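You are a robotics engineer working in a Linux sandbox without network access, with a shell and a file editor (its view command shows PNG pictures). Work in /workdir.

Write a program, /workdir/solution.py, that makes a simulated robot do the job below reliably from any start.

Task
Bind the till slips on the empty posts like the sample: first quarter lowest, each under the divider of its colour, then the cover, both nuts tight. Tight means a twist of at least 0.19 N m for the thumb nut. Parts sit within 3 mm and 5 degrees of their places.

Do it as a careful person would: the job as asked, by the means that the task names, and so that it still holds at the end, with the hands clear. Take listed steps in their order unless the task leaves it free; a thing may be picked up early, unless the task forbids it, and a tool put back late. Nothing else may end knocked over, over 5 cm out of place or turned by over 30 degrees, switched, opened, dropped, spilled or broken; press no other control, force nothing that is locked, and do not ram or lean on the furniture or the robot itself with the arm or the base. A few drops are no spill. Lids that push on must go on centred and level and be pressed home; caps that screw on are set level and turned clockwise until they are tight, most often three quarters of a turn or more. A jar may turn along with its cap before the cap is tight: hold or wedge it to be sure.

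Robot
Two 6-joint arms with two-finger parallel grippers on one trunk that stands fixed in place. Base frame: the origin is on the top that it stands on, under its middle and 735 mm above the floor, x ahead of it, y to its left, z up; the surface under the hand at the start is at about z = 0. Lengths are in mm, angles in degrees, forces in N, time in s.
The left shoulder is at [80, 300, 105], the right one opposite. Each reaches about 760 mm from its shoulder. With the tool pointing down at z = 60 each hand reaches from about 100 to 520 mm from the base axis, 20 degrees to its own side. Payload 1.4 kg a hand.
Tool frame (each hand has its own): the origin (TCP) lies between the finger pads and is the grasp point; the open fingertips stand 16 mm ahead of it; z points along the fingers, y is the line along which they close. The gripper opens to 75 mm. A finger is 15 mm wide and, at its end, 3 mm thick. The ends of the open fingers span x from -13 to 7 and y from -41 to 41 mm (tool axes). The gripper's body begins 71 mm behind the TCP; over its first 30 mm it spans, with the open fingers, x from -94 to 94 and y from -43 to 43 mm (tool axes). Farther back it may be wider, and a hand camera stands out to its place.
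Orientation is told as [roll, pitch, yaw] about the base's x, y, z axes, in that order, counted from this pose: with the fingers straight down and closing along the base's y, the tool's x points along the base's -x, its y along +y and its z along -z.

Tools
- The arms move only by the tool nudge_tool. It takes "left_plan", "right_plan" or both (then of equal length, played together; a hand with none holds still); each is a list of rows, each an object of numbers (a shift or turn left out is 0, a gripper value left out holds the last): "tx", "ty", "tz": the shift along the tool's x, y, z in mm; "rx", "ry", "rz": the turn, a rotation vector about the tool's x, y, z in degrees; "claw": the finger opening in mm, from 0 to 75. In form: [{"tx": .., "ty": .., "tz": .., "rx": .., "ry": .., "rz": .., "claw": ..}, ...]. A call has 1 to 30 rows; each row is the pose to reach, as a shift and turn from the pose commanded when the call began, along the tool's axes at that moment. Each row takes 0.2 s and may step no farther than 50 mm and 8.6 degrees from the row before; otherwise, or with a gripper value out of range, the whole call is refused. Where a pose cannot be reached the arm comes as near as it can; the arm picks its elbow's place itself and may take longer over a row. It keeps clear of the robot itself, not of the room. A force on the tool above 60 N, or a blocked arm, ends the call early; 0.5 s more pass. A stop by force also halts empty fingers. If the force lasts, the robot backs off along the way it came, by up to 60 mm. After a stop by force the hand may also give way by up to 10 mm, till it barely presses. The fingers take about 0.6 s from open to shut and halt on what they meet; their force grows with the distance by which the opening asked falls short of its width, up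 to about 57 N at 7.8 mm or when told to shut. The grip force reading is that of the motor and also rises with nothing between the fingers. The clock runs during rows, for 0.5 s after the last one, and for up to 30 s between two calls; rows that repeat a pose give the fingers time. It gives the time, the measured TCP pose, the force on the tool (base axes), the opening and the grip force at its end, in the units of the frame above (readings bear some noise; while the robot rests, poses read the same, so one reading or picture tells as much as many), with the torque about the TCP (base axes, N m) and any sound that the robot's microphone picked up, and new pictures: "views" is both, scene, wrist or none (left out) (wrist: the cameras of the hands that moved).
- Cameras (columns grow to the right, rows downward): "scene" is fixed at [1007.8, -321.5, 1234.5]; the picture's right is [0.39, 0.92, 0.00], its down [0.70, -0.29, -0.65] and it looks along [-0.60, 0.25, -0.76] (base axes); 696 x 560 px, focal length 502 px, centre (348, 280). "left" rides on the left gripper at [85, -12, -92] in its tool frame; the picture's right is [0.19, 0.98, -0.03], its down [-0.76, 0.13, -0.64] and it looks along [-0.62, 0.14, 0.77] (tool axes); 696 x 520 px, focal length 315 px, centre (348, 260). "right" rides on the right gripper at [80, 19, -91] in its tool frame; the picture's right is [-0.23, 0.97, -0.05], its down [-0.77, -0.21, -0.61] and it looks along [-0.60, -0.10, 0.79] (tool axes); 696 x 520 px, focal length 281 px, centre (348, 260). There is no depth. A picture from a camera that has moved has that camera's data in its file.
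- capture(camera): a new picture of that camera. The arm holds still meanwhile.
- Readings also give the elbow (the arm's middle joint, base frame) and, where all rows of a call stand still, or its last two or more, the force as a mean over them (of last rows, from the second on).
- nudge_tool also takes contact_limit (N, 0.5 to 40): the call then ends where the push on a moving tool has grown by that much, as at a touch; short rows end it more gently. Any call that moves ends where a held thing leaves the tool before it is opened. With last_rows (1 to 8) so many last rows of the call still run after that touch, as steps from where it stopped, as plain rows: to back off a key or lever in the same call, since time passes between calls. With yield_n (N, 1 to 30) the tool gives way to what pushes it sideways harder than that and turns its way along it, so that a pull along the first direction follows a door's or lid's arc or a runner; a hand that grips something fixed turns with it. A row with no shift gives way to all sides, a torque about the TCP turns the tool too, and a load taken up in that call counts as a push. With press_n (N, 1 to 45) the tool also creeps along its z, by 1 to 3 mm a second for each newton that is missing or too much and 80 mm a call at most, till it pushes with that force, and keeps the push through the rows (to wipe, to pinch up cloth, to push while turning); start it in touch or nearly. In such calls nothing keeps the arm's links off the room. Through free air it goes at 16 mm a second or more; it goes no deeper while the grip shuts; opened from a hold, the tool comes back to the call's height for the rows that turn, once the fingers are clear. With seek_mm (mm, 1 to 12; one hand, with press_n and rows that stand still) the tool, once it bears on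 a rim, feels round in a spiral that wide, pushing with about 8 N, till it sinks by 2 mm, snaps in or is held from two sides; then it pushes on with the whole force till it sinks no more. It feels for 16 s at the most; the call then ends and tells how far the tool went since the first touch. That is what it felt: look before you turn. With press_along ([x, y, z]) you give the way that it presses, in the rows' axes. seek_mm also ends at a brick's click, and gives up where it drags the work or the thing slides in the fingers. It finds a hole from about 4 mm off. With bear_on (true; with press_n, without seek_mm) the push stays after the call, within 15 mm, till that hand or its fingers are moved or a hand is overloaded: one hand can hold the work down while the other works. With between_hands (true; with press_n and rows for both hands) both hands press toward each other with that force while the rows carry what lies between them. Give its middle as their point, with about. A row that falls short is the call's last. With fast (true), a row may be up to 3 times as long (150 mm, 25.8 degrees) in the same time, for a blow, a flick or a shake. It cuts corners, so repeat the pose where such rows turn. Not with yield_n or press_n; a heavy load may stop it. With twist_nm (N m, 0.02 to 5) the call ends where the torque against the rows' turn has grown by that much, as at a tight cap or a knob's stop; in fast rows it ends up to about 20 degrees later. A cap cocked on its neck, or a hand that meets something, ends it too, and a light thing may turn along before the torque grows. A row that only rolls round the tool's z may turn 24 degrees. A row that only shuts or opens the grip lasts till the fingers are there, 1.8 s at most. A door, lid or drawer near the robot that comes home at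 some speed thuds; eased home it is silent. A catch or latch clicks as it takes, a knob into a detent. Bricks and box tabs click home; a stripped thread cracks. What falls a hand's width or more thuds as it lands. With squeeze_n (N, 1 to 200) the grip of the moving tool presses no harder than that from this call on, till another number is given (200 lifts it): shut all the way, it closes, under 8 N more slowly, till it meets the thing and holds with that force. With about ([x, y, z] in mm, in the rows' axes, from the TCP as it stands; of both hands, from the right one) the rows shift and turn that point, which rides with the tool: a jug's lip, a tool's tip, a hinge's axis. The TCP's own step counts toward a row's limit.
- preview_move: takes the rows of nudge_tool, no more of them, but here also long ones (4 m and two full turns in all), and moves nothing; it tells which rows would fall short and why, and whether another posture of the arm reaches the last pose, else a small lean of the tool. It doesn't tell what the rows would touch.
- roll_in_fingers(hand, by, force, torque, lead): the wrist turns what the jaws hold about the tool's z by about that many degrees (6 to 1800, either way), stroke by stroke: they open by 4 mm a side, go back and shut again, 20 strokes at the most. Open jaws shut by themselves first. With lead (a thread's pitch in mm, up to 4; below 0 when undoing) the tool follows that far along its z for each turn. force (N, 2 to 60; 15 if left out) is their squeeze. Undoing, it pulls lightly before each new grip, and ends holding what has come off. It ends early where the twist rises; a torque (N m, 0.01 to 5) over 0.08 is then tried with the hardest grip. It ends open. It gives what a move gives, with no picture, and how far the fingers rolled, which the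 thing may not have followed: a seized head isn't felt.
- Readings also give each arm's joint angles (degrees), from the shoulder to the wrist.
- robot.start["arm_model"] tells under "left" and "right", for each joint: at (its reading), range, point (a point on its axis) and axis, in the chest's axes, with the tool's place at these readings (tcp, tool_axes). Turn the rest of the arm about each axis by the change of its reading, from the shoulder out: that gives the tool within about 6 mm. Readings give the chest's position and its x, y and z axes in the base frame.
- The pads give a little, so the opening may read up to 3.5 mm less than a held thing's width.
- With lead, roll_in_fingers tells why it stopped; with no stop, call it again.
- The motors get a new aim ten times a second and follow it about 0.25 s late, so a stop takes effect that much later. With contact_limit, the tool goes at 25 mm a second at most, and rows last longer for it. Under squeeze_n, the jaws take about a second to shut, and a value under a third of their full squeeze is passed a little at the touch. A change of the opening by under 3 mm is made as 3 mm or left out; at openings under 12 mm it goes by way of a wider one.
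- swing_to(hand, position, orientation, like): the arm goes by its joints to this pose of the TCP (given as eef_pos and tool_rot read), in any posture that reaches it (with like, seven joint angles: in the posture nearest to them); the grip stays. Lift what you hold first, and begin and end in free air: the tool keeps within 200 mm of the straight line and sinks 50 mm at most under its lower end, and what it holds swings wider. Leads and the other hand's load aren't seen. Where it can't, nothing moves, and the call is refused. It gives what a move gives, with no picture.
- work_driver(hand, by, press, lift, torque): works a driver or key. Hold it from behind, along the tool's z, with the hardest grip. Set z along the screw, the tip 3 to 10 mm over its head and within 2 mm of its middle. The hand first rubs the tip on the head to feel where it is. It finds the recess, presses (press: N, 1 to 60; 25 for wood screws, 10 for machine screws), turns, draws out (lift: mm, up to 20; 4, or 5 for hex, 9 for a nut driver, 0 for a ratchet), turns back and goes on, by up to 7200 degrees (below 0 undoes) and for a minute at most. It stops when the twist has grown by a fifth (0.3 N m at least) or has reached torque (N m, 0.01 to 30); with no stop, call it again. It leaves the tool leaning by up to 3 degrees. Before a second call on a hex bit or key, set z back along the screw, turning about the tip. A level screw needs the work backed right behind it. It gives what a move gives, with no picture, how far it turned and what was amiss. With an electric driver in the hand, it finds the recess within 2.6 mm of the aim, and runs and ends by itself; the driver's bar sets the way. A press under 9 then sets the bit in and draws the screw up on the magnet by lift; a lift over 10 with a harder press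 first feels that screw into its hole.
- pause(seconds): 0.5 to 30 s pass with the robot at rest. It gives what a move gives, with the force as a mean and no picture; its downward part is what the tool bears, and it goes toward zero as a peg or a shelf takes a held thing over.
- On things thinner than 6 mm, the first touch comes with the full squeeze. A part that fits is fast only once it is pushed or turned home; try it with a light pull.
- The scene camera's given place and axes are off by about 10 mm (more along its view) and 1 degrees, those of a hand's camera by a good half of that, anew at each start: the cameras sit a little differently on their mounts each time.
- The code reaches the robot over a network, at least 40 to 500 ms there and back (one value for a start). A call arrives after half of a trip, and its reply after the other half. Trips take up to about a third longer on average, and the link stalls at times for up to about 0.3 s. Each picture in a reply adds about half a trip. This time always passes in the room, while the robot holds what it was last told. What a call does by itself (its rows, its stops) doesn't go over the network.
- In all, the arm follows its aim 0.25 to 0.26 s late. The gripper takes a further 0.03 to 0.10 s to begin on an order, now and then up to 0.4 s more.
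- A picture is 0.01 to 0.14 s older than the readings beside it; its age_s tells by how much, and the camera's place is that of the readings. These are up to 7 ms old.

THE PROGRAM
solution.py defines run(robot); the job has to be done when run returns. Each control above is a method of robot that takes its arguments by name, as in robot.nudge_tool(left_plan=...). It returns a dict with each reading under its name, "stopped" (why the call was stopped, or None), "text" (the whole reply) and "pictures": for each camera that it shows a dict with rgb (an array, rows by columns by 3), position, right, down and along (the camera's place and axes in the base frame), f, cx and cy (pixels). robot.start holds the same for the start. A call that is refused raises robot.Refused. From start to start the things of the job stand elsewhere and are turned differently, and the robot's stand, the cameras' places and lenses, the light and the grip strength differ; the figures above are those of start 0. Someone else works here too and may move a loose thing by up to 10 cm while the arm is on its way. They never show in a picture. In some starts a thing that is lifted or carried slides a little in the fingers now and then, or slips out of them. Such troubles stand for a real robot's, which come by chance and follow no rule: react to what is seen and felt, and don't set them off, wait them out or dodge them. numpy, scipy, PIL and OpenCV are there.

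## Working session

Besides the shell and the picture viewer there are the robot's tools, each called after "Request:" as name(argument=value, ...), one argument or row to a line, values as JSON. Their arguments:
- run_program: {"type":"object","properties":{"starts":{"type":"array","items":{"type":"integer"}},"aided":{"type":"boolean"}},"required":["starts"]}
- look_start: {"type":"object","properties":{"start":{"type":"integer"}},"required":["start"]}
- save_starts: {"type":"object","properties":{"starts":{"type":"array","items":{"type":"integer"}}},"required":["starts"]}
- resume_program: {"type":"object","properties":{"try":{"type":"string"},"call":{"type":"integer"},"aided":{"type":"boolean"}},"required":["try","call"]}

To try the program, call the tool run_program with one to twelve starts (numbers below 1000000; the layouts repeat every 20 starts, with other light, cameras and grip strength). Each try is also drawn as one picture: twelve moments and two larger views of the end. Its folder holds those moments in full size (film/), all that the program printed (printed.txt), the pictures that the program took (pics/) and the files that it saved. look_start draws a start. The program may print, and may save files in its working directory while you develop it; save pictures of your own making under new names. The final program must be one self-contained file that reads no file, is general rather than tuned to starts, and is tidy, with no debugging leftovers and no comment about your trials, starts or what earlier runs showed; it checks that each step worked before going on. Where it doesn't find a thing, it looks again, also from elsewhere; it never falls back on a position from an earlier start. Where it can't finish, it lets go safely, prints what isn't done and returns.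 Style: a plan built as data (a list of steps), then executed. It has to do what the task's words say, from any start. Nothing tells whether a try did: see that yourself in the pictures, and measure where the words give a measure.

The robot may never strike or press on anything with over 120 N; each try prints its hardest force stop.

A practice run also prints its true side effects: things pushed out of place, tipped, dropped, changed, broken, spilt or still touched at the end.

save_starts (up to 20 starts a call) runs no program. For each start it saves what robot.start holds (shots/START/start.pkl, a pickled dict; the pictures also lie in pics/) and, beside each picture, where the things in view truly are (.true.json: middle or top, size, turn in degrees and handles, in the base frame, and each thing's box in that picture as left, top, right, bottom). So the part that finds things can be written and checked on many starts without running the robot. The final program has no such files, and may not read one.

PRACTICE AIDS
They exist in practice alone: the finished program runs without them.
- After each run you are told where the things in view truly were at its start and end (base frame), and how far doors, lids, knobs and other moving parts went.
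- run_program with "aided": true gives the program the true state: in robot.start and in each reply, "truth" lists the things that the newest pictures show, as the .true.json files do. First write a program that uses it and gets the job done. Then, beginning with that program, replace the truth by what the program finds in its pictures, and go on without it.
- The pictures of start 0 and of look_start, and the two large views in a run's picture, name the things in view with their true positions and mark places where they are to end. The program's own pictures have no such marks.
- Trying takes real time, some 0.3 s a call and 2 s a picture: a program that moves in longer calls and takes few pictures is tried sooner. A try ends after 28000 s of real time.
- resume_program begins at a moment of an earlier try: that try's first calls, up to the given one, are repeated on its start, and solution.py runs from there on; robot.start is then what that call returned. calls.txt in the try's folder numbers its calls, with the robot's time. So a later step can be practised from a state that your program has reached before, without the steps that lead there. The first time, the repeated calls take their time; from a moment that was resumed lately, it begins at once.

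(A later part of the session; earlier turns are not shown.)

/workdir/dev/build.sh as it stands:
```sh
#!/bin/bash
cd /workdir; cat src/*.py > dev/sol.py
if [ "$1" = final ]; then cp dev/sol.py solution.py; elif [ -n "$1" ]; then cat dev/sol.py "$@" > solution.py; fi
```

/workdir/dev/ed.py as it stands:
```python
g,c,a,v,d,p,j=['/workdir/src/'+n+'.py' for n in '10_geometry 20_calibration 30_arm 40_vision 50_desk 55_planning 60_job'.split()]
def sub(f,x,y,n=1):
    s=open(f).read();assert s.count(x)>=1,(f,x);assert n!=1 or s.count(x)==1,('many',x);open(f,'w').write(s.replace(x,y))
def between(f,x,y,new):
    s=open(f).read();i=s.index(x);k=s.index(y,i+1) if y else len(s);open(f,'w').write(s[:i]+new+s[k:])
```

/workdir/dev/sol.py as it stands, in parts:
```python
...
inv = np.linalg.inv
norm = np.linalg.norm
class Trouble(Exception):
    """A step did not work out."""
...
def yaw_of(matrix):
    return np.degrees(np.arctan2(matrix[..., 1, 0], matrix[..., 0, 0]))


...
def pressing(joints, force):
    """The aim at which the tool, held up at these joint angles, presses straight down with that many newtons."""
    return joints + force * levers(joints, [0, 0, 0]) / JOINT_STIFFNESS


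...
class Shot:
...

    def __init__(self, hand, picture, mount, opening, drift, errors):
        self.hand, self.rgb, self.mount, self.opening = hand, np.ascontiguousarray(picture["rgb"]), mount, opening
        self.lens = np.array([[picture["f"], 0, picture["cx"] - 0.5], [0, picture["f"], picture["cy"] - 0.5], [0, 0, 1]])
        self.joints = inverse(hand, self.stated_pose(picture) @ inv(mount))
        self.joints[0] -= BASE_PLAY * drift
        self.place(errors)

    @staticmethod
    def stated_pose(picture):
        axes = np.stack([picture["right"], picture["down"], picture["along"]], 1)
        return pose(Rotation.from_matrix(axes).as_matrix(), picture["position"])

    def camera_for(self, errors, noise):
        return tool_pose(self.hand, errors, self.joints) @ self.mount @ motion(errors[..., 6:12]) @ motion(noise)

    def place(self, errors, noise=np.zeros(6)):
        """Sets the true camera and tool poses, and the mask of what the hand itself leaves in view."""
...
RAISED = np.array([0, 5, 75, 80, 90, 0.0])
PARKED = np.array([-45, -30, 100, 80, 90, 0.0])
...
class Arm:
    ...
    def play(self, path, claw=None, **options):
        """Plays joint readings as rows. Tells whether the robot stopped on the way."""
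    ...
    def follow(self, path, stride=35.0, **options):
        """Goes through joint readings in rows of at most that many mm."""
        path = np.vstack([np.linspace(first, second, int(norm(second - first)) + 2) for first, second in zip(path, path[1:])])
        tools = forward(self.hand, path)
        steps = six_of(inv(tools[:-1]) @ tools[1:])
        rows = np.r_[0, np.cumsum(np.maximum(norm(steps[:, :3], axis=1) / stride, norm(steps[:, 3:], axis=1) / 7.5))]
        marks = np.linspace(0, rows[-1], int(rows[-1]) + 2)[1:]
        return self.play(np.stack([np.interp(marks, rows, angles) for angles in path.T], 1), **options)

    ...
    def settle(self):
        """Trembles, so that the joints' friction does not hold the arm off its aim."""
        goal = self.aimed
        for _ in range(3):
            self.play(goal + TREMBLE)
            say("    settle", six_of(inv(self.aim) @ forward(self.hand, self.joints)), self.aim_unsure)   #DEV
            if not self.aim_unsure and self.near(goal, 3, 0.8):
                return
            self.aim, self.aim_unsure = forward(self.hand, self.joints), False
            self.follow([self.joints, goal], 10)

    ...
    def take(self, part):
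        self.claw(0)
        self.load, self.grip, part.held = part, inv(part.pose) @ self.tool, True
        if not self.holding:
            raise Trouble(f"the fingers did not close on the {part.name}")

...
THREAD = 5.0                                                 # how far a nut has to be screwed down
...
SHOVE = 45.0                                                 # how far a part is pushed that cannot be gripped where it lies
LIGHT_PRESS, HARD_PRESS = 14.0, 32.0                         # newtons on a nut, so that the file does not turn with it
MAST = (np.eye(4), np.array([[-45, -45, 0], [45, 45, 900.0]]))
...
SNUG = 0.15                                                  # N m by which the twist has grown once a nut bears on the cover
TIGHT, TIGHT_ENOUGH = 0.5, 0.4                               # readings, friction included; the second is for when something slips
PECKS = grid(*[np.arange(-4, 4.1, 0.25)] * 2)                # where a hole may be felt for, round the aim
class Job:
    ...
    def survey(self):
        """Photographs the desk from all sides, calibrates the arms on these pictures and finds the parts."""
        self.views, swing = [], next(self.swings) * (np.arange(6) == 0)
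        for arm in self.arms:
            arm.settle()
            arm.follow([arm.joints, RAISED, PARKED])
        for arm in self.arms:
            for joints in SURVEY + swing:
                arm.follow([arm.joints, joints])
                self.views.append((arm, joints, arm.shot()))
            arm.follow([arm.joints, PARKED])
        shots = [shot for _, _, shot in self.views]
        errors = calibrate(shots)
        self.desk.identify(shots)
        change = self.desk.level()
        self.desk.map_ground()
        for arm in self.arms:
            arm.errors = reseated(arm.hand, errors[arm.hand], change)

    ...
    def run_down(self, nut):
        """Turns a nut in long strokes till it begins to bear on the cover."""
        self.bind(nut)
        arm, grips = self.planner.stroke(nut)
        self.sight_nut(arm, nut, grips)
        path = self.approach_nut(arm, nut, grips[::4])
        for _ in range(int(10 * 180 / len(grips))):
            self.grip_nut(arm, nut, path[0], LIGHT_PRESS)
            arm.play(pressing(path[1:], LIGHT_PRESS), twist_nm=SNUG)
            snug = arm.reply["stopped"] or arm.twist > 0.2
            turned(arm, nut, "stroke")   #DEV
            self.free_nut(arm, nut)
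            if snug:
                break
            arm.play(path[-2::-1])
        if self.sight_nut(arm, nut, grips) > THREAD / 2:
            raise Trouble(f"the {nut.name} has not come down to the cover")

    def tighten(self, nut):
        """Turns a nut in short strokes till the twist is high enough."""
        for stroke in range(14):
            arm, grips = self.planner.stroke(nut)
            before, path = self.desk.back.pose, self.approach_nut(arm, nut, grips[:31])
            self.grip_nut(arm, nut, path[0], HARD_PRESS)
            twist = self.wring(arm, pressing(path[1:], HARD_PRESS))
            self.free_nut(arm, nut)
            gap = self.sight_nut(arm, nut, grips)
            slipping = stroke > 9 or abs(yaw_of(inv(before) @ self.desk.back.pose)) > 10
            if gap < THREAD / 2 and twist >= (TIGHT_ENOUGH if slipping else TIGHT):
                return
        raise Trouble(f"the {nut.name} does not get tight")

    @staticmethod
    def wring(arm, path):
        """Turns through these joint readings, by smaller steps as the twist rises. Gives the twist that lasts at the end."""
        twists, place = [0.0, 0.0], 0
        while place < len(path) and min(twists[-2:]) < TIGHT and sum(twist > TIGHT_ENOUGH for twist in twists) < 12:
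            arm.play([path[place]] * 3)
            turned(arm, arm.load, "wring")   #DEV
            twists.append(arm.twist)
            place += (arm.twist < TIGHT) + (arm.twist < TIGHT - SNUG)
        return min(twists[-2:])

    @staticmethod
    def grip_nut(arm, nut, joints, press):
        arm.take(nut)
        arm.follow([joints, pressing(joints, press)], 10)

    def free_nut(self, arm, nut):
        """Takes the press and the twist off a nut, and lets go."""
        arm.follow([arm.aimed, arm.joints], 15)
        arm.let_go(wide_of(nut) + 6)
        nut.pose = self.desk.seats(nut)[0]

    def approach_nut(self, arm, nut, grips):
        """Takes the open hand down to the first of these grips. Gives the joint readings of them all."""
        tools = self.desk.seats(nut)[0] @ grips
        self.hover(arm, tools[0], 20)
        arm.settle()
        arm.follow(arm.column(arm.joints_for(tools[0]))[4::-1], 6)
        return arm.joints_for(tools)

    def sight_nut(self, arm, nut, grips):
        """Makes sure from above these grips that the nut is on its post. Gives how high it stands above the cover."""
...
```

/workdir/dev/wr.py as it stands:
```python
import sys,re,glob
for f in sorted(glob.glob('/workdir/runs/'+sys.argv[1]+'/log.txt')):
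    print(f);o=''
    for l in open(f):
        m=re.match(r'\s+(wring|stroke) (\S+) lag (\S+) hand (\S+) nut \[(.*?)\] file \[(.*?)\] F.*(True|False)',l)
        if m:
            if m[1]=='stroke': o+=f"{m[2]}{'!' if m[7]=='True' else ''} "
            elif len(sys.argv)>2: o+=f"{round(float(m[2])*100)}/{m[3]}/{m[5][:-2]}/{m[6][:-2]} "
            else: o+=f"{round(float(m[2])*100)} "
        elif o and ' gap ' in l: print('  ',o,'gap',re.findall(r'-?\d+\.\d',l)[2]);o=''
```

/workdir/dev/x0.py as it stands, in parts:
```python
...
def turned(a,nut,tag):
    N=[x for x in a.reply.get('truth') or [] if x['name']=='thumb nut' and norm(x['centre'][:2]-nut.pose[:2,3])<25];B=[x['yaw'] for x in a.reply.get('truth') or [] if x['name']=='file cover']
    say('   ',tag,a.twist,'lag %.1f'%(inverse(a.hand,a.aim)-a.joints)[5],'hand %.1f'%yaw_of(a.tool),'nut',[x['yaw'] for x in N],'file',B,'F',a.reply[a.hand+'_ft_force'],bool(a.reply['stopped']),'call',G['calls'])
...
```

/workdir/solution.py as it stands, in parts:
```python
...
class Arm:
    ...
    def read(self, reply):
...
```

View /workdir/v/a.png

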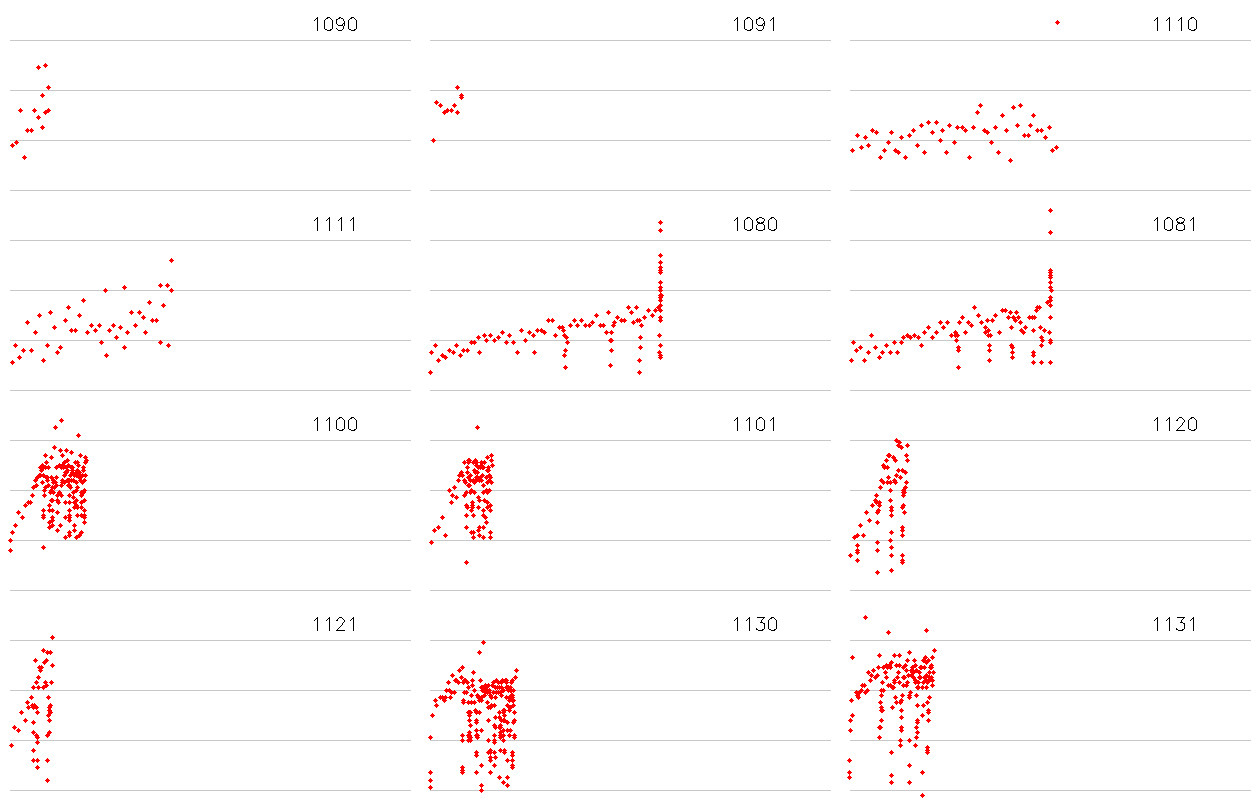

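```bash
cd /workdir && ls -l --time-style=+%H:%M runs/028_start112/state*.pkl runs/028_start112/truth.pkl runs/028_start113/truth.pkl runs/028_start108/truth.pkl| awk '{print $6,$7}' | sort | cut -c1-60 | tail -22; ls -l --time-style=+%H:%M runs/028_start112/pics | awk '{print $6,$7}' | sed -n '2p;40p;80p;120p;140p;160p;170p;180p;$p'; uptime; grep -B6 -A3 "row 1 steps" runs/028_start110/log.txt | cut -c1-220; grep -B8 -A6 "not seen in the hand" runs/028_start113/log.txt | cut -c1-200
```

```text
00:35 runs/028_start113/truth.pkl
21:00 runs/028_start112/state50.pkl
21:03 runs/028_start112/state91.pkl
21:04 runs/028_start112/state115.pkl
21:06 runs/028_start112/state156.pkl
21:08 runs/028_start112/state181.pkl
21:09 runs/028_start112/state204.pkl
21:11 runs/028_start112/state228.pkl
21:12 runs/028_start112/state251.pkl
21:13 runs/028_start112/state275.pkl
21:16 runs/028_start112/state304.pkl
21:18 runs/028_start112/state345.pkl
21:35 runs/028_start112/state438.pkl
22:00 runs/028_start112/state553.pkl
22:02 runs/028_start112/state575.pkl
22:15 runs/028_start112/state632.pkl
22:27 runs/028_start112/state712.pkl
22:27 runs/028_start112/truth.pkl
22:57 runs/028_start108/truth.pkl
00:00 000_left.json
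00:00 056_right.json
00:00 175_left.json
00:00 278_left.json
00:00 329_left.json
00:00 367_left.json
00:00 391_left.json
00:00 514_left.json
00:00 771_scene.png
 00:37:58 up 12:24,  0 users,  load average: 0.42, 0.27, 0.10
    peck short 1.0 at [0.9 0.4 6.9] [-0.0  0.0 -0.0] F [5.3, -1.3, 2.5]
    seat short 0.7 at [-0.1  0.2 -0.7] F [1.1, 0.2, 0.5]
 49 sits pink bundle [ 0.1 -0.3 -0.2  0.0  0.0  0.1] sh 1.00 1.00 n 43 dt 0.01 
## bind the pink divider call 283
    leg pink divider right off 0 lean 0 roll 0 last False cost 4.2 at [ 295.7 -211.8   11.4] call 283
 50 confirm pink divider [ 0.4  0.0 -1.1  3.4  9.8  0.5] sh 0.97 0.78 n 63 dt 0.02 
# bind the pink divider: row 1 steps farther than a row can; nothing moved (call 287)
    leg pink divider right off 0 lean 0 roll 0 last False cost 4.1 at [ 295.2 -212.0   10.4] call 287
 51 confirm pink divider [-0.7  0.5 -0.5  1.7  0.1 -0.0] sh 1.00 0.95 n 60 dt 0.01 
    settle [ 0.2  0.1 -0.1 -0.2 -0.2 -0.1] False
    seat short -0.3 at [ 0.1 -0.6  0.3] F [1.2, 0.0, 0.6]
  5 sits yellow bundle [-0.0 -0.0  0.6  0.0 -0.0 -0.1] sh 1.00 1.00 n 42 dt 0.03 
## bind the yellow divider call 73
    leg yellow divider right off -15 lean 7 roll 0 last True cost 2.6 at [ 219.0 -316.2   10.1] call 73
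  6 confirm yellow divider [ 0.8  0.2  0.8 -0.0 -0.1 -0.1] sh 1.00 1.00 n 65 dt 0.05 
    settle [-0.2  0.2 -0.1 -0.1  0.0  0.0] False
    down short 0.1 at [-2.4 -0.1  2.3] F [-0.2, -1.3, 1.3]
  7 held yellow divider [ 0.1  0.5  0.1 -0.0  0.0  0.0] sh 0.86 0.39 n 46 dt 0.03 NO
# bind the yellow divider: the yellow divider is not seen in the hand (call 83)
    put short 1.9 at [-2.1  0.7 -2.2] F [0.9, -1.2, 2.2]
    leg yellow divider right off 0 lean 0 roll 0 last True cost 0.4 at [ 431.5 -172.1    2.8] call 89
  8 confirm yellow divider [ 0.2  1.3 -1.0  0.1 -0.2  0.2] sh 1.00 1.00 n 65 dt 0.06 
    settle [ 1.0 -0.5 -0.0  0.0  0.2  0.0] False
    down short 3.0 at [ 0.7 -2.5 -0.0] F [2.5, 1.3, 4.4]
  9 held yellow divider [-0.1 -1.8  0.0  0.5 -0.1  0.1] sh 1.00 1.00 n 53 dt 0.08 
```

```bash
cd /workdir/dev && cat > e1.py <<'E'
from ed import *
sub(p,'14.0, 32.0 ','14.0, 30.0 ')
sub(j,'0.5, 0.4   ','0.38, 0.31 ')
between(j,'    def tighten(','    @staticmethod\n    def grip_nut','''    def tighten(self, nut):
        """Turns a nut by small steps till the twist is high enough."""
        wanted = TIGHT
        for stroke in range(12):
            arm, grips = self.planner.stroke(nut)
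            before, path = self.desk.back.pose, self.approach_nut(arm, nut, grips[:34:3])
            self.grip_nut(arm, nut, HARD_PRESS)
            tight = any(self.wring(arm, joints, wanted) for joints in pressing(path[1:], HARD_PRESS))
            self.free_nut(arm, nut)
            if self.sight_nut(arm, nut, grips) < THREAD / 2 and tight:
                return
            if stroke > 5 or abs(yaw_of(inv(before) @ self.desk.back.pose)) > 10:
                wanted = TIGHT_ENOUGH
        raise Trouble(f"the {nut.name} does not get tight")

    @staticmethod
    def wring(arm, joints, wanted):
        """Turns on to these joint readings. Tells whether that takes the wanted twist, and most of it stays at rest."""
        for share in (1, 0.83):
            arm.play([joints] * 3)
            turned(arm, arm.load, "wring")   #DEV
            if arm.twist < share * wanted:
                return False
        return True

''')
sub(j,'''    def grip_nut(arm, nut, joints, press):
        arm.take(nut)
        arm.follow([joints, pressing(joints, press)], 10)''','''    def grip_nut(arm, nut, press):
        arm.take(nut)
        arm.follow([pressing(arm.aimed, press)], 10)''')
sub(j,'self.grip_nut(arm, nut, path[0], LIGHT_PRESS)','self.grip_nut(arm, nut, LIGHT_PRESS)')
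sub(j,'arm.follow([arm.aimed, arm.joints], 15)','arm.follow([arm.joints], 15)')
sub(j,'[arm.joints, RAISED, PARKED]','[RAISED, PARKED]')
sub(j,'arm.follow([arm.joints, joints])','arm.follow([joints])')
sub(j,'arm.follow([arm.joints, PARKED])','arm.follow([PARKED])')
sub(a,'self.follow([self.joints, goal], 10)','self.follow([goal], 10)')
sub(a,'''        """Goes through joint readings in rows of at most that many mm."""
        path = np.vstack([np.linspace(first, second, int(norm(second - first)) + 2) for first, second in zip(path, path[1:])])
''','''        """Goes on from the aim through joint readings, in rows of at most that many mm."""
        path = np.vstack([np.linspace(last, goal, int(norm(goal - last)) + 2) for last, goal in zip([self.aimed, *path], path)])
''')
E
python3 e1.py; cd ..; grep -n "follow(" src/*.py | cut -c1-170; grep -B5 -A4 "not between" runs/028_start108/log.txt | cut -c1-230
```

```text
src/30_arm.py:119:    def follow(self, path, stride=35.0, **options):
src/30_arm.py:134:        return self.follow(path, stride, **options)
src/30_arm.py:137:        return self.follow(self.column(self.aimed)[:int(height / LIFT_STEP) + 1], 12)
src/30_arm.py:156:            self.follow([goal], 10)
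src/60_job.py:27:                mover.follow(self.planner.route(mover, target), 25 if mover.load else 35)
src/60_job.py:61:            arm.follow([RAISED, PARKED])
src/60_job.py:64:                arm.follow([joints])
src/60_job.py:66:            arm.follow([PARKED])
src/60_job.py:121:        arm.follow(arm.column(arm.joints_for(tool))[8:2:-1], 10)
src/60_job.py:263:        arm.follow([pressing(arm.aimed, press)], 10)
src/60_job.py:267:        arm.follow([arm.joints], 15)
src/60_job.py:276:        arm.follow(arm.column(arm.joints_for(tools[0]))[4::-1], 6)
  0 confirm yellow bundle [ 1.5  0.2  0.6  0.1  0.1 -0.1] sh 1.00 1.00 n 56 dt 0.05 
    settle [-1.0  1.4 -0.7 -0.1 -0.2  0.0] False
    down short 1.3 at [-1.7  1.1 -1.1] F [-0.1, -0.4, 0.2]
  1 held yellow bundle [-0.6  1.8 -0.3  0.1  0.0  0.2] sh 0.97 1.00 n 53 dt 0.02 
    ! left 168.9 call 62 28 [-321.8  -41.6  -89.3   -9.5   -8.9   -3.5] [-25.6  32.9  54.0  76.6  86.6 -34.6] 0.0 stopped in row 11 (left hand): the held thing left the tool; the commanded pose is now the measured one
# bind the yellow bundle: the yellow bundle is not between the fingers (call 62)
    settle [ 0.4 -0.8  0.6  0.1  0.2  0.1] True
    settle [-0.5  0.5 -2.5 -0.1 -0.3 -0.1] False
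  2 found yellow bundle [  26.2  -44.4 -147.9   -7.0   11.7   -0.5] sh 0.78 0.93 n 168 dt 0.01 
    leg yellow bundle left off 0 lean -7 roll 0 last False cost 4.3 at [504.0 474.7  11.5] call 76
--
    down short -1.5 at [-1.2  0.6  1.1] F [-8.3, -2.8, 0.5]
    ! left 458.2 call 184 4 [-10.2  -3.9  12.8   1.6  -0.9   0.9] [ -16.5   64.5   34.7   70.3  113.0 -115.5] 54.7 
    ! left 459.4 call 185 2 [-10.3  -4.0  13.1   1.6  -0.9   0.9] [ -16.5   64.4   34.9   70.1  113.0 -115.5] 54.7 
 23 held green bundle [-0.3 -1.0  0.3 -0.1  0.3 -0.0] sh 0.70 0.50 n 51 dt 0.05 
    ! left 474.7 call 187 17 [-2.9 -1.4  1.8 -0.1 -0.9  0.3] [-93.2  23.4 107.9  59.5  64.6  70.8] 0.0 stopped in row 17 (left hand): the held thing left the tool; the commanded pose is now the measured one
# bind the green bundle: the green bundle is not between the fingers (call 187)
    settle [ 0.1  0.0 -0.5 -0.2  0.1  0.0] True
    settle [ 0.2 -0.5  0.5  0.2 -0.1  0.2] False
 24 found green bundle [  0.5  -2.1 -17.4   0.5  -1.1  -0.2] sh 0.98 1.00 n 186 dt 0.01 
    leg green bundle left off 0 lean 0 roll 0 last True cost 0.5 at [158.7 603.5   4.5] call 202
--
    ! left 677.9 call 276 3 [-2.4 -0.4 -8.8  0.2 -0.8  0.1] [29.1 55.9 41.8 69.8 94.8 24.2] 65.3 
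    settle [-0.0  0.4 -3.2 -0.1 -0.1  0.2] False
    settle [-1.0 -0.7  0.2 -0.1 -0.2  0.1] False
    down short -0.8 at [-0.6 -0.3  1.0] F [-0.4, 0.0, 0.3]
    ! left 691.6 call 283 4 [ 1.1  0.1  4.7 -0.2  0.3  0.1] [29.1 54.4 42.6 68.7 94.7 24.3] 0.0 stopped in row 4 (left hand): the held thing left the tool; the commanded pose is now the measured one
# bind the blue bundle: the blue bundle is not between the fingers (call 283)
    settle [-0.7 -0.3  0.1  0.0 -0.1  0.0] True
    settle [ 1.6  0.9  0.4 -0.2  0.4  0.1] False
 40 found blue bundle [ -7.1   2.3 -34.0   1.5   2.7  -0.0] sh 0.97 0.88 n 245 dt 0.00 
    leg blue bundle left off 0 lean -14 roll 0 last False cost 4.3 at [503.9  46.8   7.9] call 302
```

```bash
cd /workdir && dev/build.sh dev/x0.py && python3 -c "import ast;ast.parse(open('solution.py').read())"
```

```text
(no output)
```

Request:
run_program(
  starts=[114,115,116,117],
  aided=true,
)

```text
start 114: the program ran to its end; ended at 4460 s after 1523 calls; force stops 0; side effects: none; picture: runs/029_start114/film.png
truly, at the start (base frame, mm): file back middle [408.0, 112.0, 35.0], turned 150.0 degrees; yellow slip bundle middle [412.0, 243.0, 5.0], turned -15.0 degrees; yellow divider middle [243.0, -30.0, 9.0], turned 145.0 degrees; green slip bundle middle [552.0, 549.0, 4.0], turned 165.0 degrees; green divider middle [485.0, -157.0, 13.0], turned -130.0 degrees; blue slip bundle middle [522.0, 408.0, 5.0], turned -76.0 degrees; blue divider middle [293.0, -155.0, 12.0], turned -52.0 degrees; pink slip bundle middle [571.0, 239.0, 5.0], turned 110.0 degrees; pink divider middle [304.0, -163.0, 8.0], turned -117.0 degrees; file cover middle [475.0, -116.0, 10.0], turned 166.0 degrees; thumb nut middle [501.0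, -2.0, 7.0], turned 167.0 degrees; thumb nut middle [552.0, 49.0, 7.0], turned 87.0 degrees; finished slip file middle [390.0, 420.0, 37.0], turned 81.0 degrees; sample sign middle [313.0, 433.0, 53.0], turned 84.0 degrees; black desk pad middle [417.0, 150.0, -2.0], turned 84.0 degrees; wooden rest middle [467.0, -160.0, 4.0], turned 101.0 degrees
truly, at the end (base frame, mm): file back middle [407.0, 111.0, 35.0], turned 151.0 degrees; yellow slip bundle middle [408.0, 111.0, 11.0], turned 151.0 degrees; yellow divider middle [402.0, 113.0, 17.0], turned 151.0 degrees; green slip bundle middle [408.0, 110.0, 23.0], turned 151.0 degrees; green divider middle [402.0, 114.0, 30.0], turned 150.0 degrees; blue slip bundle middle [407.0, 110.0, 36.0], turned 151.0 degrees; blue divider middle [401.0, 114.0, 42.0], turned 150.0 degrees; pink slip bundle middle [571.0, 239.0, 5.0], turned 110.0 degrees; pink divider middle [301.0, -165.0, 8.0], turned -115.0 degrees; file cover middle [475.0, -117.0, 10.0], turned 167.0 degrees; thumb nut middle [501.0, -2.0, 7.0], turned 167.0 degrees; thumb nut middle [552.0, 49.0, 7.0], turned 87.0 degrees; sample sign middle [313.0, 433.0, 53.0], turned 84.0 degrees; finished slip file middle [390.0, 420.0, 37.0], turned 81.0 degrees
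not done: bind the pink bundle; bind the pink divider; bind  | t=4460 troubles 8 bad ['pink slip bundle', 'pink divider', 'file cover'] nuts [[-137, 53, -3], [-157, -16, -3]]

start 115: the program ran to its end; ended at 1659 s after 755 calls; force stops 0; side effects: none; picture: runs/029_start115/film.png
truly, at the start (base frame, mm): file back middle [338.0, -67.0, 29.0], turned 85.0 degrees; yellow slip bundle middle [484.0, 188.0, 0.0], turned 15.0 degrees; yellow divider middle [289.0, -290.0, 2.0], turned -117.0 degrees; green slip bundle middle [508.0, 294.0, 0.0], turned 6.0 degrees; green divider middle [448.0, -380.0, 8.0], turned -32.0 degrees; blue slip bundle middle [473.0, 71.0, 0.0], turned -170.0 degrees; blue divider middle [233.0, -182.0, 6.0], turned 97.0 degrees; pink slip bundle middle [458.0, -166.0, 0.0], turned 94.0 degrees; pink divider middle [228.0, -379.0, 7.0], turned -51.0 degrees; file cover middle [452.0, -316.0, 6.0], turned 172.0 degrees; thumb nut middle [375.0, 67.0, 2.0], turned 49.0 degrees; thumb nut middle [410.0, -39.0, 2.0], turned 105.0 degrees; wooden rest middle [446.0, -363.0, 0.0], turned 85.0 degrees; finished slip file middle [353.0, 186.0, 31.0], turned 82.0 degrees; wooden rest middle [281.0, -307.0, 1.0], turned 86.0 degrees; sample sign middle [279.0, 197.0, 46.0], turned 85.0 degrees
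truly, at the end (base frame, mm): file back middle [342.0, -69.0, 29.0], turned 82.0 degrees; yellow slip bundle middle [342.0, -69.0, 6.0], turned 82.0 degrees; yellow divider middle [343.0, -62.0, 12.0], turned 82.0 degrees; green slip bundle middle [342.0, -69.0, 17.0], turned 83.0 degrees; green divider middle [343.0, -62.0, 23.0], turned 82.0 degrees; blue slip bundle middle [342.0, -68.0, 29.0], turned 82.0 degrees; blue divider middle [344.0, -62.0, 35.0], turned 82.0 degrees; pink slip bundle middle [343.0, -69.0, 41.0], turned 82.0 degrees; pink divider middle [344.0, -62.0, 47.0], turned 82.0 degrees; file cover middle [343.0, -70.0, 50.0], turned 82.0 degrees; thumb nut middle [330.0, -28.0, 57.0], turned -16.0 degrees; thumb nut middle [320.0, -105.0, 57.0], turned 158.0 degrees; wooden rest middle [285.0, -305.0, 1.0], turned 87.0 degrees; sample sign middle [281.0, 198.0, 46.0], turned 85.0 degrees; finished slip file middle [355.0, 187.0, 31.0], turned 82.0 degrees; wooden rest middle [448.0, -362.0, 0.0], turned 85.0 degrees
done: the slips are bound and both nuts are tight | t=1659 troubles 1 bad [] nuts [[39, 18, 7], [-39, 17, 7]]

start 116: the program ran to its end; ended at 1454 s after 696 calls; force stops 0; side effects: none; picture: runs/029_start116/film.png
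truly, at the start (base frame, mm): file back middle [310.0, 198.0, 36.0], turned 128.0 degrees; yellow slip bundle middle [378.0, 466.0, 5.0], turned -1.0 degrees; yellow divider middle [260.0, 50.0, 10.0], turned -175.0 degrees; green slip bundle middle [371.0, 606.0, 4.0], turned -71.0 degrees; green divider middle [441.0, -192.0, 2.0], turned 90.0 degrees; blue slip bundle middle [436.0, 74.0, 5.0], turned -179.0 degrees; blue divider middle [270.0, -47.0, 10.0], turned -174.0 degrees; pink slip bundle middle [391.0, 370.0, 5.0], turned 6.0 degrees; pink divider middle [194.0, -128.0, 8.0], turned 8.0 degrees; file cover middle [438.0, -21.0, 10.0], turned 7.0 degrees; thumb nut middle [447.0, 315.0, 7.0], turned 102.0 degrees; thumb nut middle [282.0, 326.0, 7.0], turned 54.0 degrees; black desk pad middle [328.0, 204.0, -2.0], turned 97.0 degrees; finished slip file middle [248.0, 446.0, 38.0], turned 94.0 degrees; wooden rest middle [443.0, -67.0, 4.0], turned 97.0 degrees; sample sign middle [175.0, 443.0, 50.0], turned 97.0 degrees
truly, at the end (base frame, mm): file back middle [320.0, 199.0, 36.0], turned 128.0 degrees; yellow slip bundle middle [321.0, 199.0, 11.0], turned 128.0 degrees; yellow divider middle [316.0, 204.0, 17.0], turned 128.0 degrees; green slip bundle middle [321.0, 199.0, 24.0], turned 128.0 degrees; green divider middle [317.0, 205.0, 30.0], turned 128.0 degrees; blue slip bundle middle [321.0, 199.0, 36.0], turned 128.0 degrees; blue divider middle [316.0, 204.0, 43.0], turned 128.0 degrees; pink slip bundle middle [320.0, 198.0, 49.0], turned 128.0 degrees; pink divider middle [316.0, 204.0, 55.0], turned 127.0 degrees; file cover middle [321.0, 198.0, 58.0], turned 127.0 degrees; thumb nut middle [279.0, 221.0, 67.0], turned -36.0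 degrees; thumb nut middle [331.0, 154.0, 67.0], turned -128.0 degrees; sample sign middle [176.0, 443.0, 50.0], turned 97.0 degrees; finished slip file middle [248.0, 447.0, 38.0], turned 94.0 degrees; black desk pad middle [329.0, 205.0, -2.0], turned 97.0 degrees
done: the slips are bound and both nuts are tight | t=1454 troubles 1 bad [] nuts [[43, 19, 9], [-42, 19, 9]]

start 117: the program ran to its end; ended at 1330 s after 665 calls; force stops 0; side effects: none; picture: runs/029_start117/film.png
truly, at the start (base frame, mm): file back middle [320.0, 172.0, 29.0], turned 86.0 degrees; yellow slip bundle middle [438.0, 233.0, 0.0], turned -109.0 degrees; yellow divider middle [251.0, -113.0, 6.0], turned -169.0 degrees; green slip bundle middle [462.0, 513.0, -1.0], turned 10.0 degrees; green divider middle [380.0, -61.0, 9.0], turned 96.0 degrees; blue slip bundle middle [418.0, -24.0, 0.0], turned -2.0 degrees; blue divider middle [186.0, -16.0, 4.0], turned 13.0 degrees; pink slip bundle middle [435.0, 361.0, 0.0], turned 8.0 degrees; pink divider middle [245.0, -208.0, 6.0], turned -175.0 degrees; file cover middle [423.0, -114.0, 7.0], turned -2.0 degrees; thumb nut middle [533.0, 9.0, -2.0], turned -160.0 degrees; thumb nut middle [402.0, 50.0, 2.0], turned -19.0 degrees; finished slip file middle [306.0, 385.0, 30.0], turned 85.0 degrees; wooden rest middle [421.0, -159.0, 1.0], turned 88.0 degrees; sample sign middle [232.0, 393.0, 46.0], turned 88.0 degrees; black desk pad middle [349.0, 130.0, -6.0], turned 88.0 degrees
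truly, at the end (base frame, mm): file back middle [321.0, 182.0, 29.0], turned 80.0 degrees; yellow slip bundle middle [320.0, 182.0, 6.0], turned 80.0 degrees; yellow divider middle [321.0, 188.0, 12.0], turned 80.0 degrees; green slip bundle middle [321.0, 181.0, 17.0], turned 80.0 degrees; green divider middle [323.0, 187.0, 23.0], turned 80.0 degrees; blue slip bundle middle [320.0, 182.0, 29.0], turned 80.0 degrees; blue divider middle [323.0, 188.0, 35.0], turned 80.0 degrees; pink slip bundle middle [322.0, 182.0, 41.0], turned 80.0 degrees; pink divider middle [323.0, 189.0, 46.0], turned 80.0 degrees; file cover middle [321.0, 182.0, 49.0], turned 79.0 degrees; thumb nut middle [311.0, 224.0, 57.0], turned 93.0 degrees; thumb nut middle [296.0, 147.0, 57.0], turned 151.0 degrees; sample sign middle [232.0, 394.0, 46.0], turned 88.0 degrees; finished slip file middle [306.0, 386.0, 30.0], turned 85.0 degrees; wooden rest middle [253.0, -115.0, 0.0], turned 84.0 degrees; black desk pad middle [349.0, 131.0, -6.0], turned 88.0 degrees
done: the slips are bound and both nuts are tight | t=1330 troubles 0 bad [] nuts [[40, 17, 8], [-39, 19, 8]]
```

```bash
cd /workdir; python3 dev/wr.py "029*" | cut -c1-200; grep -h -E "^# " runs/029*/log.txt | cut -c1-150; grep -A24 "## bind the pink bundle" runs/029_start114/log.txt | cut -c1-200; head -16 runs/029_start114/log.txt | grep pink
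```

```text
/workdir/runs/029_start114/log.txt
/workdir/runs/029_start115/log.txt
   0.09 0.02 0.06 0.05 0.05 0.03 0.06 0.04 0.06 0.05 0.06 0.01 0.03!  gap -0.6
   20 24 24 24 21 20 16 10 12 11 9  gap -0.6
   10 8 23 25 17 12 16 15 12 15 13  gap -0.9
   30 26 13 13 9 12 9 13 11 16 14  gap -0.5
   8 19 27 21 14 13 16 19 19 16 46 44  gap -1.1
   0.05 0.07 0.05 0.05 0.07 0.05 0.07 0.09 0.02 0.08 0.05 0.09 0.0!  gap -0.6
   13 14 18 15 15 14 14 11 13 8 10  gap -0.1
   9 -2 7 6 9 12 1 8 6 14 15  gap -1.0
   7 31 12 6 9 4 8 7 10 11 17  gap -0.6
   24 18 7 10 8 10 12 19 11 6 14  gap -0.5
   8 1 15 18 15 14 45 40  gap -0.7
/workdir/runs/029_start116/log.txt
   0.06 0.07 0.03 0.09 0.05 0.01 0.09 0.11 0.04 0.02 -0.03!  gap -0.1
   19 21 21 21 17 23 20 26 23 27 30  gap -0.9
   29 25 29 33 28 29 31 34 34 37 40 35  gap -1.4
   0.09 0.08 0.09 0.03 0.06 -0.03 0.11 0.08 0.05 0.06 -0.02!  gap 0.8
   19 16 16 19 18 15 22 20 19 23 17  gap 1.7
   22 26 32 32 28 33 32 42 30 41 34  gap 1.0
/workdir/runs/029_start117/log.txt
   0.1 0.09 0.03 0.09 0.05 0.03 0.05 0.06 0.06 0.07 -0.05!  gap -0.6
   4 3 14 14 13 10 13 13 9 13 14  gap -0.5
   10 15 16 19 15 14 17 12 17 27 33  gap -1.0
   41 25 19 8 15 42 30 36 43 39  gap -0.8
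   0.09 0.08 0.09 -0.01 0.06 0.06 0.09 0.06 0.08 0.04 0.11 -0.06!  gap 0.5
   5 16 11 14 11 12 15 15 12 11 12  gap 0.5
   13 17 15 17 18 12 19 18 14 14 11  gap 0.5
   19 21 20 16 20 24 18 33 28 18 15  gap 0.3
   5 13 34 35 30 17 10 40 38  gap 0.4
# bind the pink bundle: the pink bundle is not where it seems to be (call 416)
# bind the pink bundle: the pink bundle is not where it seems to be (call 560)
# bind the pink bundle: the pink bundle is not where it seems to be (call 704)
# bind the pink bundle: the pink bundle is not where it seems to be (call 848)
# bind the pink bundle: the pink bundle is not where it seems to be (call 1002)
# bind the pink bundle: the pink bundle is not where it seems to be (call 1157)
# bind the pink bundle: the pink bundle is not where it seems to be (call 1336)
# bind the pink bundle: the pink bundle is not where it seems to be (call 1520)
# not done: bind the pink bundle; bind the pink divider; bind the cover; set the first nut on its post; run the first nut down; tighten the first nut;
# bind the yellow divider: the pink divider is not seen in the hand (call 118)
# done: the slips are bound and both nuts are tight (call 754)
# bind the green divider: the green divider does not go on the posts (call 230)
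# done: the slips are bound and both nuts are tight (call 695)
# done: the slips are bound and both nuts are tight (call 664)
## bind the pink bundle call 273
    leg pink bundle left off -17 lean 14 roll 0 last False cost 5.1 at [587.5 229.4   9.4] call 273
 47 confirm pink bundle [ 2.4 -0.9  1.2  0.1 -0.4  0.0] sh 0.05 0.46 n 64 dt 0.04 NO
 48 found pink bundle [ 0.2 -0.2 -0.1 -0.1 -0.0  0.1] sh 0.88 0.99 n 286 dt 0.00 
    leg pink bundle left off -17 lean 14 roll 0 last False cost 5.1 at [587.6 229.7   9.4] call 290
 49 confirm pink bundle [ 0.8 -4.5  0.7 -0.1 -1.0 -0.3] sh 0.07 0.62 n 64 dt 0.03 NO
 50 found pink bundle [-0.2  0.2  0.2 -0.1 -0.4  0.2] sh 0.91 0.92 n 286 dt 0.00 
    leg pink bundle left off -17 lean 14 roll 0 last False cost 5.2 at [587.5 229.4   9.5] call 308
 51 confirm pink bundle [ 1.4 -5.0  0.4  0.1 -0.7 -0.4] sh 0.07 0.58 n 64 dt 0.03 NO
 52 found pink bundle [-0.3 -0.2 -0.4  0.2  0.4 -0.2] sh 0.87 0.90 n 288 dt 0.00 
    leg pink bundle left off -17 lean 14 roll 0 last False cost 5.1 at [587.7 229.2   9.1] call 326
 53 confirm pink bundle [ 2.1 -5.9  0.9  0.2 -1.0  0.1] sh 0.10 0.46 n 64 dt 0.04 NO
 54 found pink bundle [ 0.3 -0.0  0.2 -0.1 -0.1  0.1] sh 0.88 0.91 n 287 dt 0.00 
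    leg pink bundle left off -17 lean 14 roll 0 last False cost 5.1 at [587.6 229.6   9.3] call 344
 55 confirm pink bundle [ 1.4 -5.9  1.0  0.1 -0.7 -0.1] sh 0.12 0.50 n 64 dt 0.04 NO
 56 found pink bundle [ 0.2  0.3  0.4  0.4 -0.1  0.0] sh 0.82 0.94 n 288 dt 0.00 
    leg pink bundle left off -17 lean 14 roll 0 last False cost 5.2 at [587.3 229.7   9.7] call 362
 57 confirm pink bundle [ 1.1 -5.3  0.3 -0.2 -0.8 -0.2] sh 0.10 0.54 n 64 dt 0.03 NO
 58 found pink bundle [-0.3 -0.1 -0.5 -0.4  0.0  0.0] sh 0.90 0.96 n 286 dt 0.00 
    leg pink bundle left off -17 lean 14 roll 0 last False cost 5.2 at [587.6 229.5   9.2] call 380
 59 confirm pink bundle [ 1.7 -5.1  0.8  0.0 -0.9 -0.3] sh 0.10 0.50 n 64 dt 0.04 NO
 60 found pink bundle [ 0.1  0.2  0.5  0.2 -0.1  0.1] sh 0.89 0.97 n 287 dt 0.00 
    leg pink bundle left off -17 lean 14 roll 0 last False cost 5.2 at [587.3 229.5   9.7] call 398
 61 confirm pink bundle [ 1.6 -4.5  0.3 -0.0 -0.8 -0.3] sh 0.07 0.62 n 64 dt 0.03 NO
 62 found pink bundle [ 0.7 -0.1  0.2  0.0 -0.0  0.0] sh 0.89 0.75 n 287 dt 0.00 
    pink divider [ 313.9 -161.0    8.7] -119.0 4.8 1.038
    pink bundle [587.5 229.4   9.4] 109.0 0.3 1.038
```

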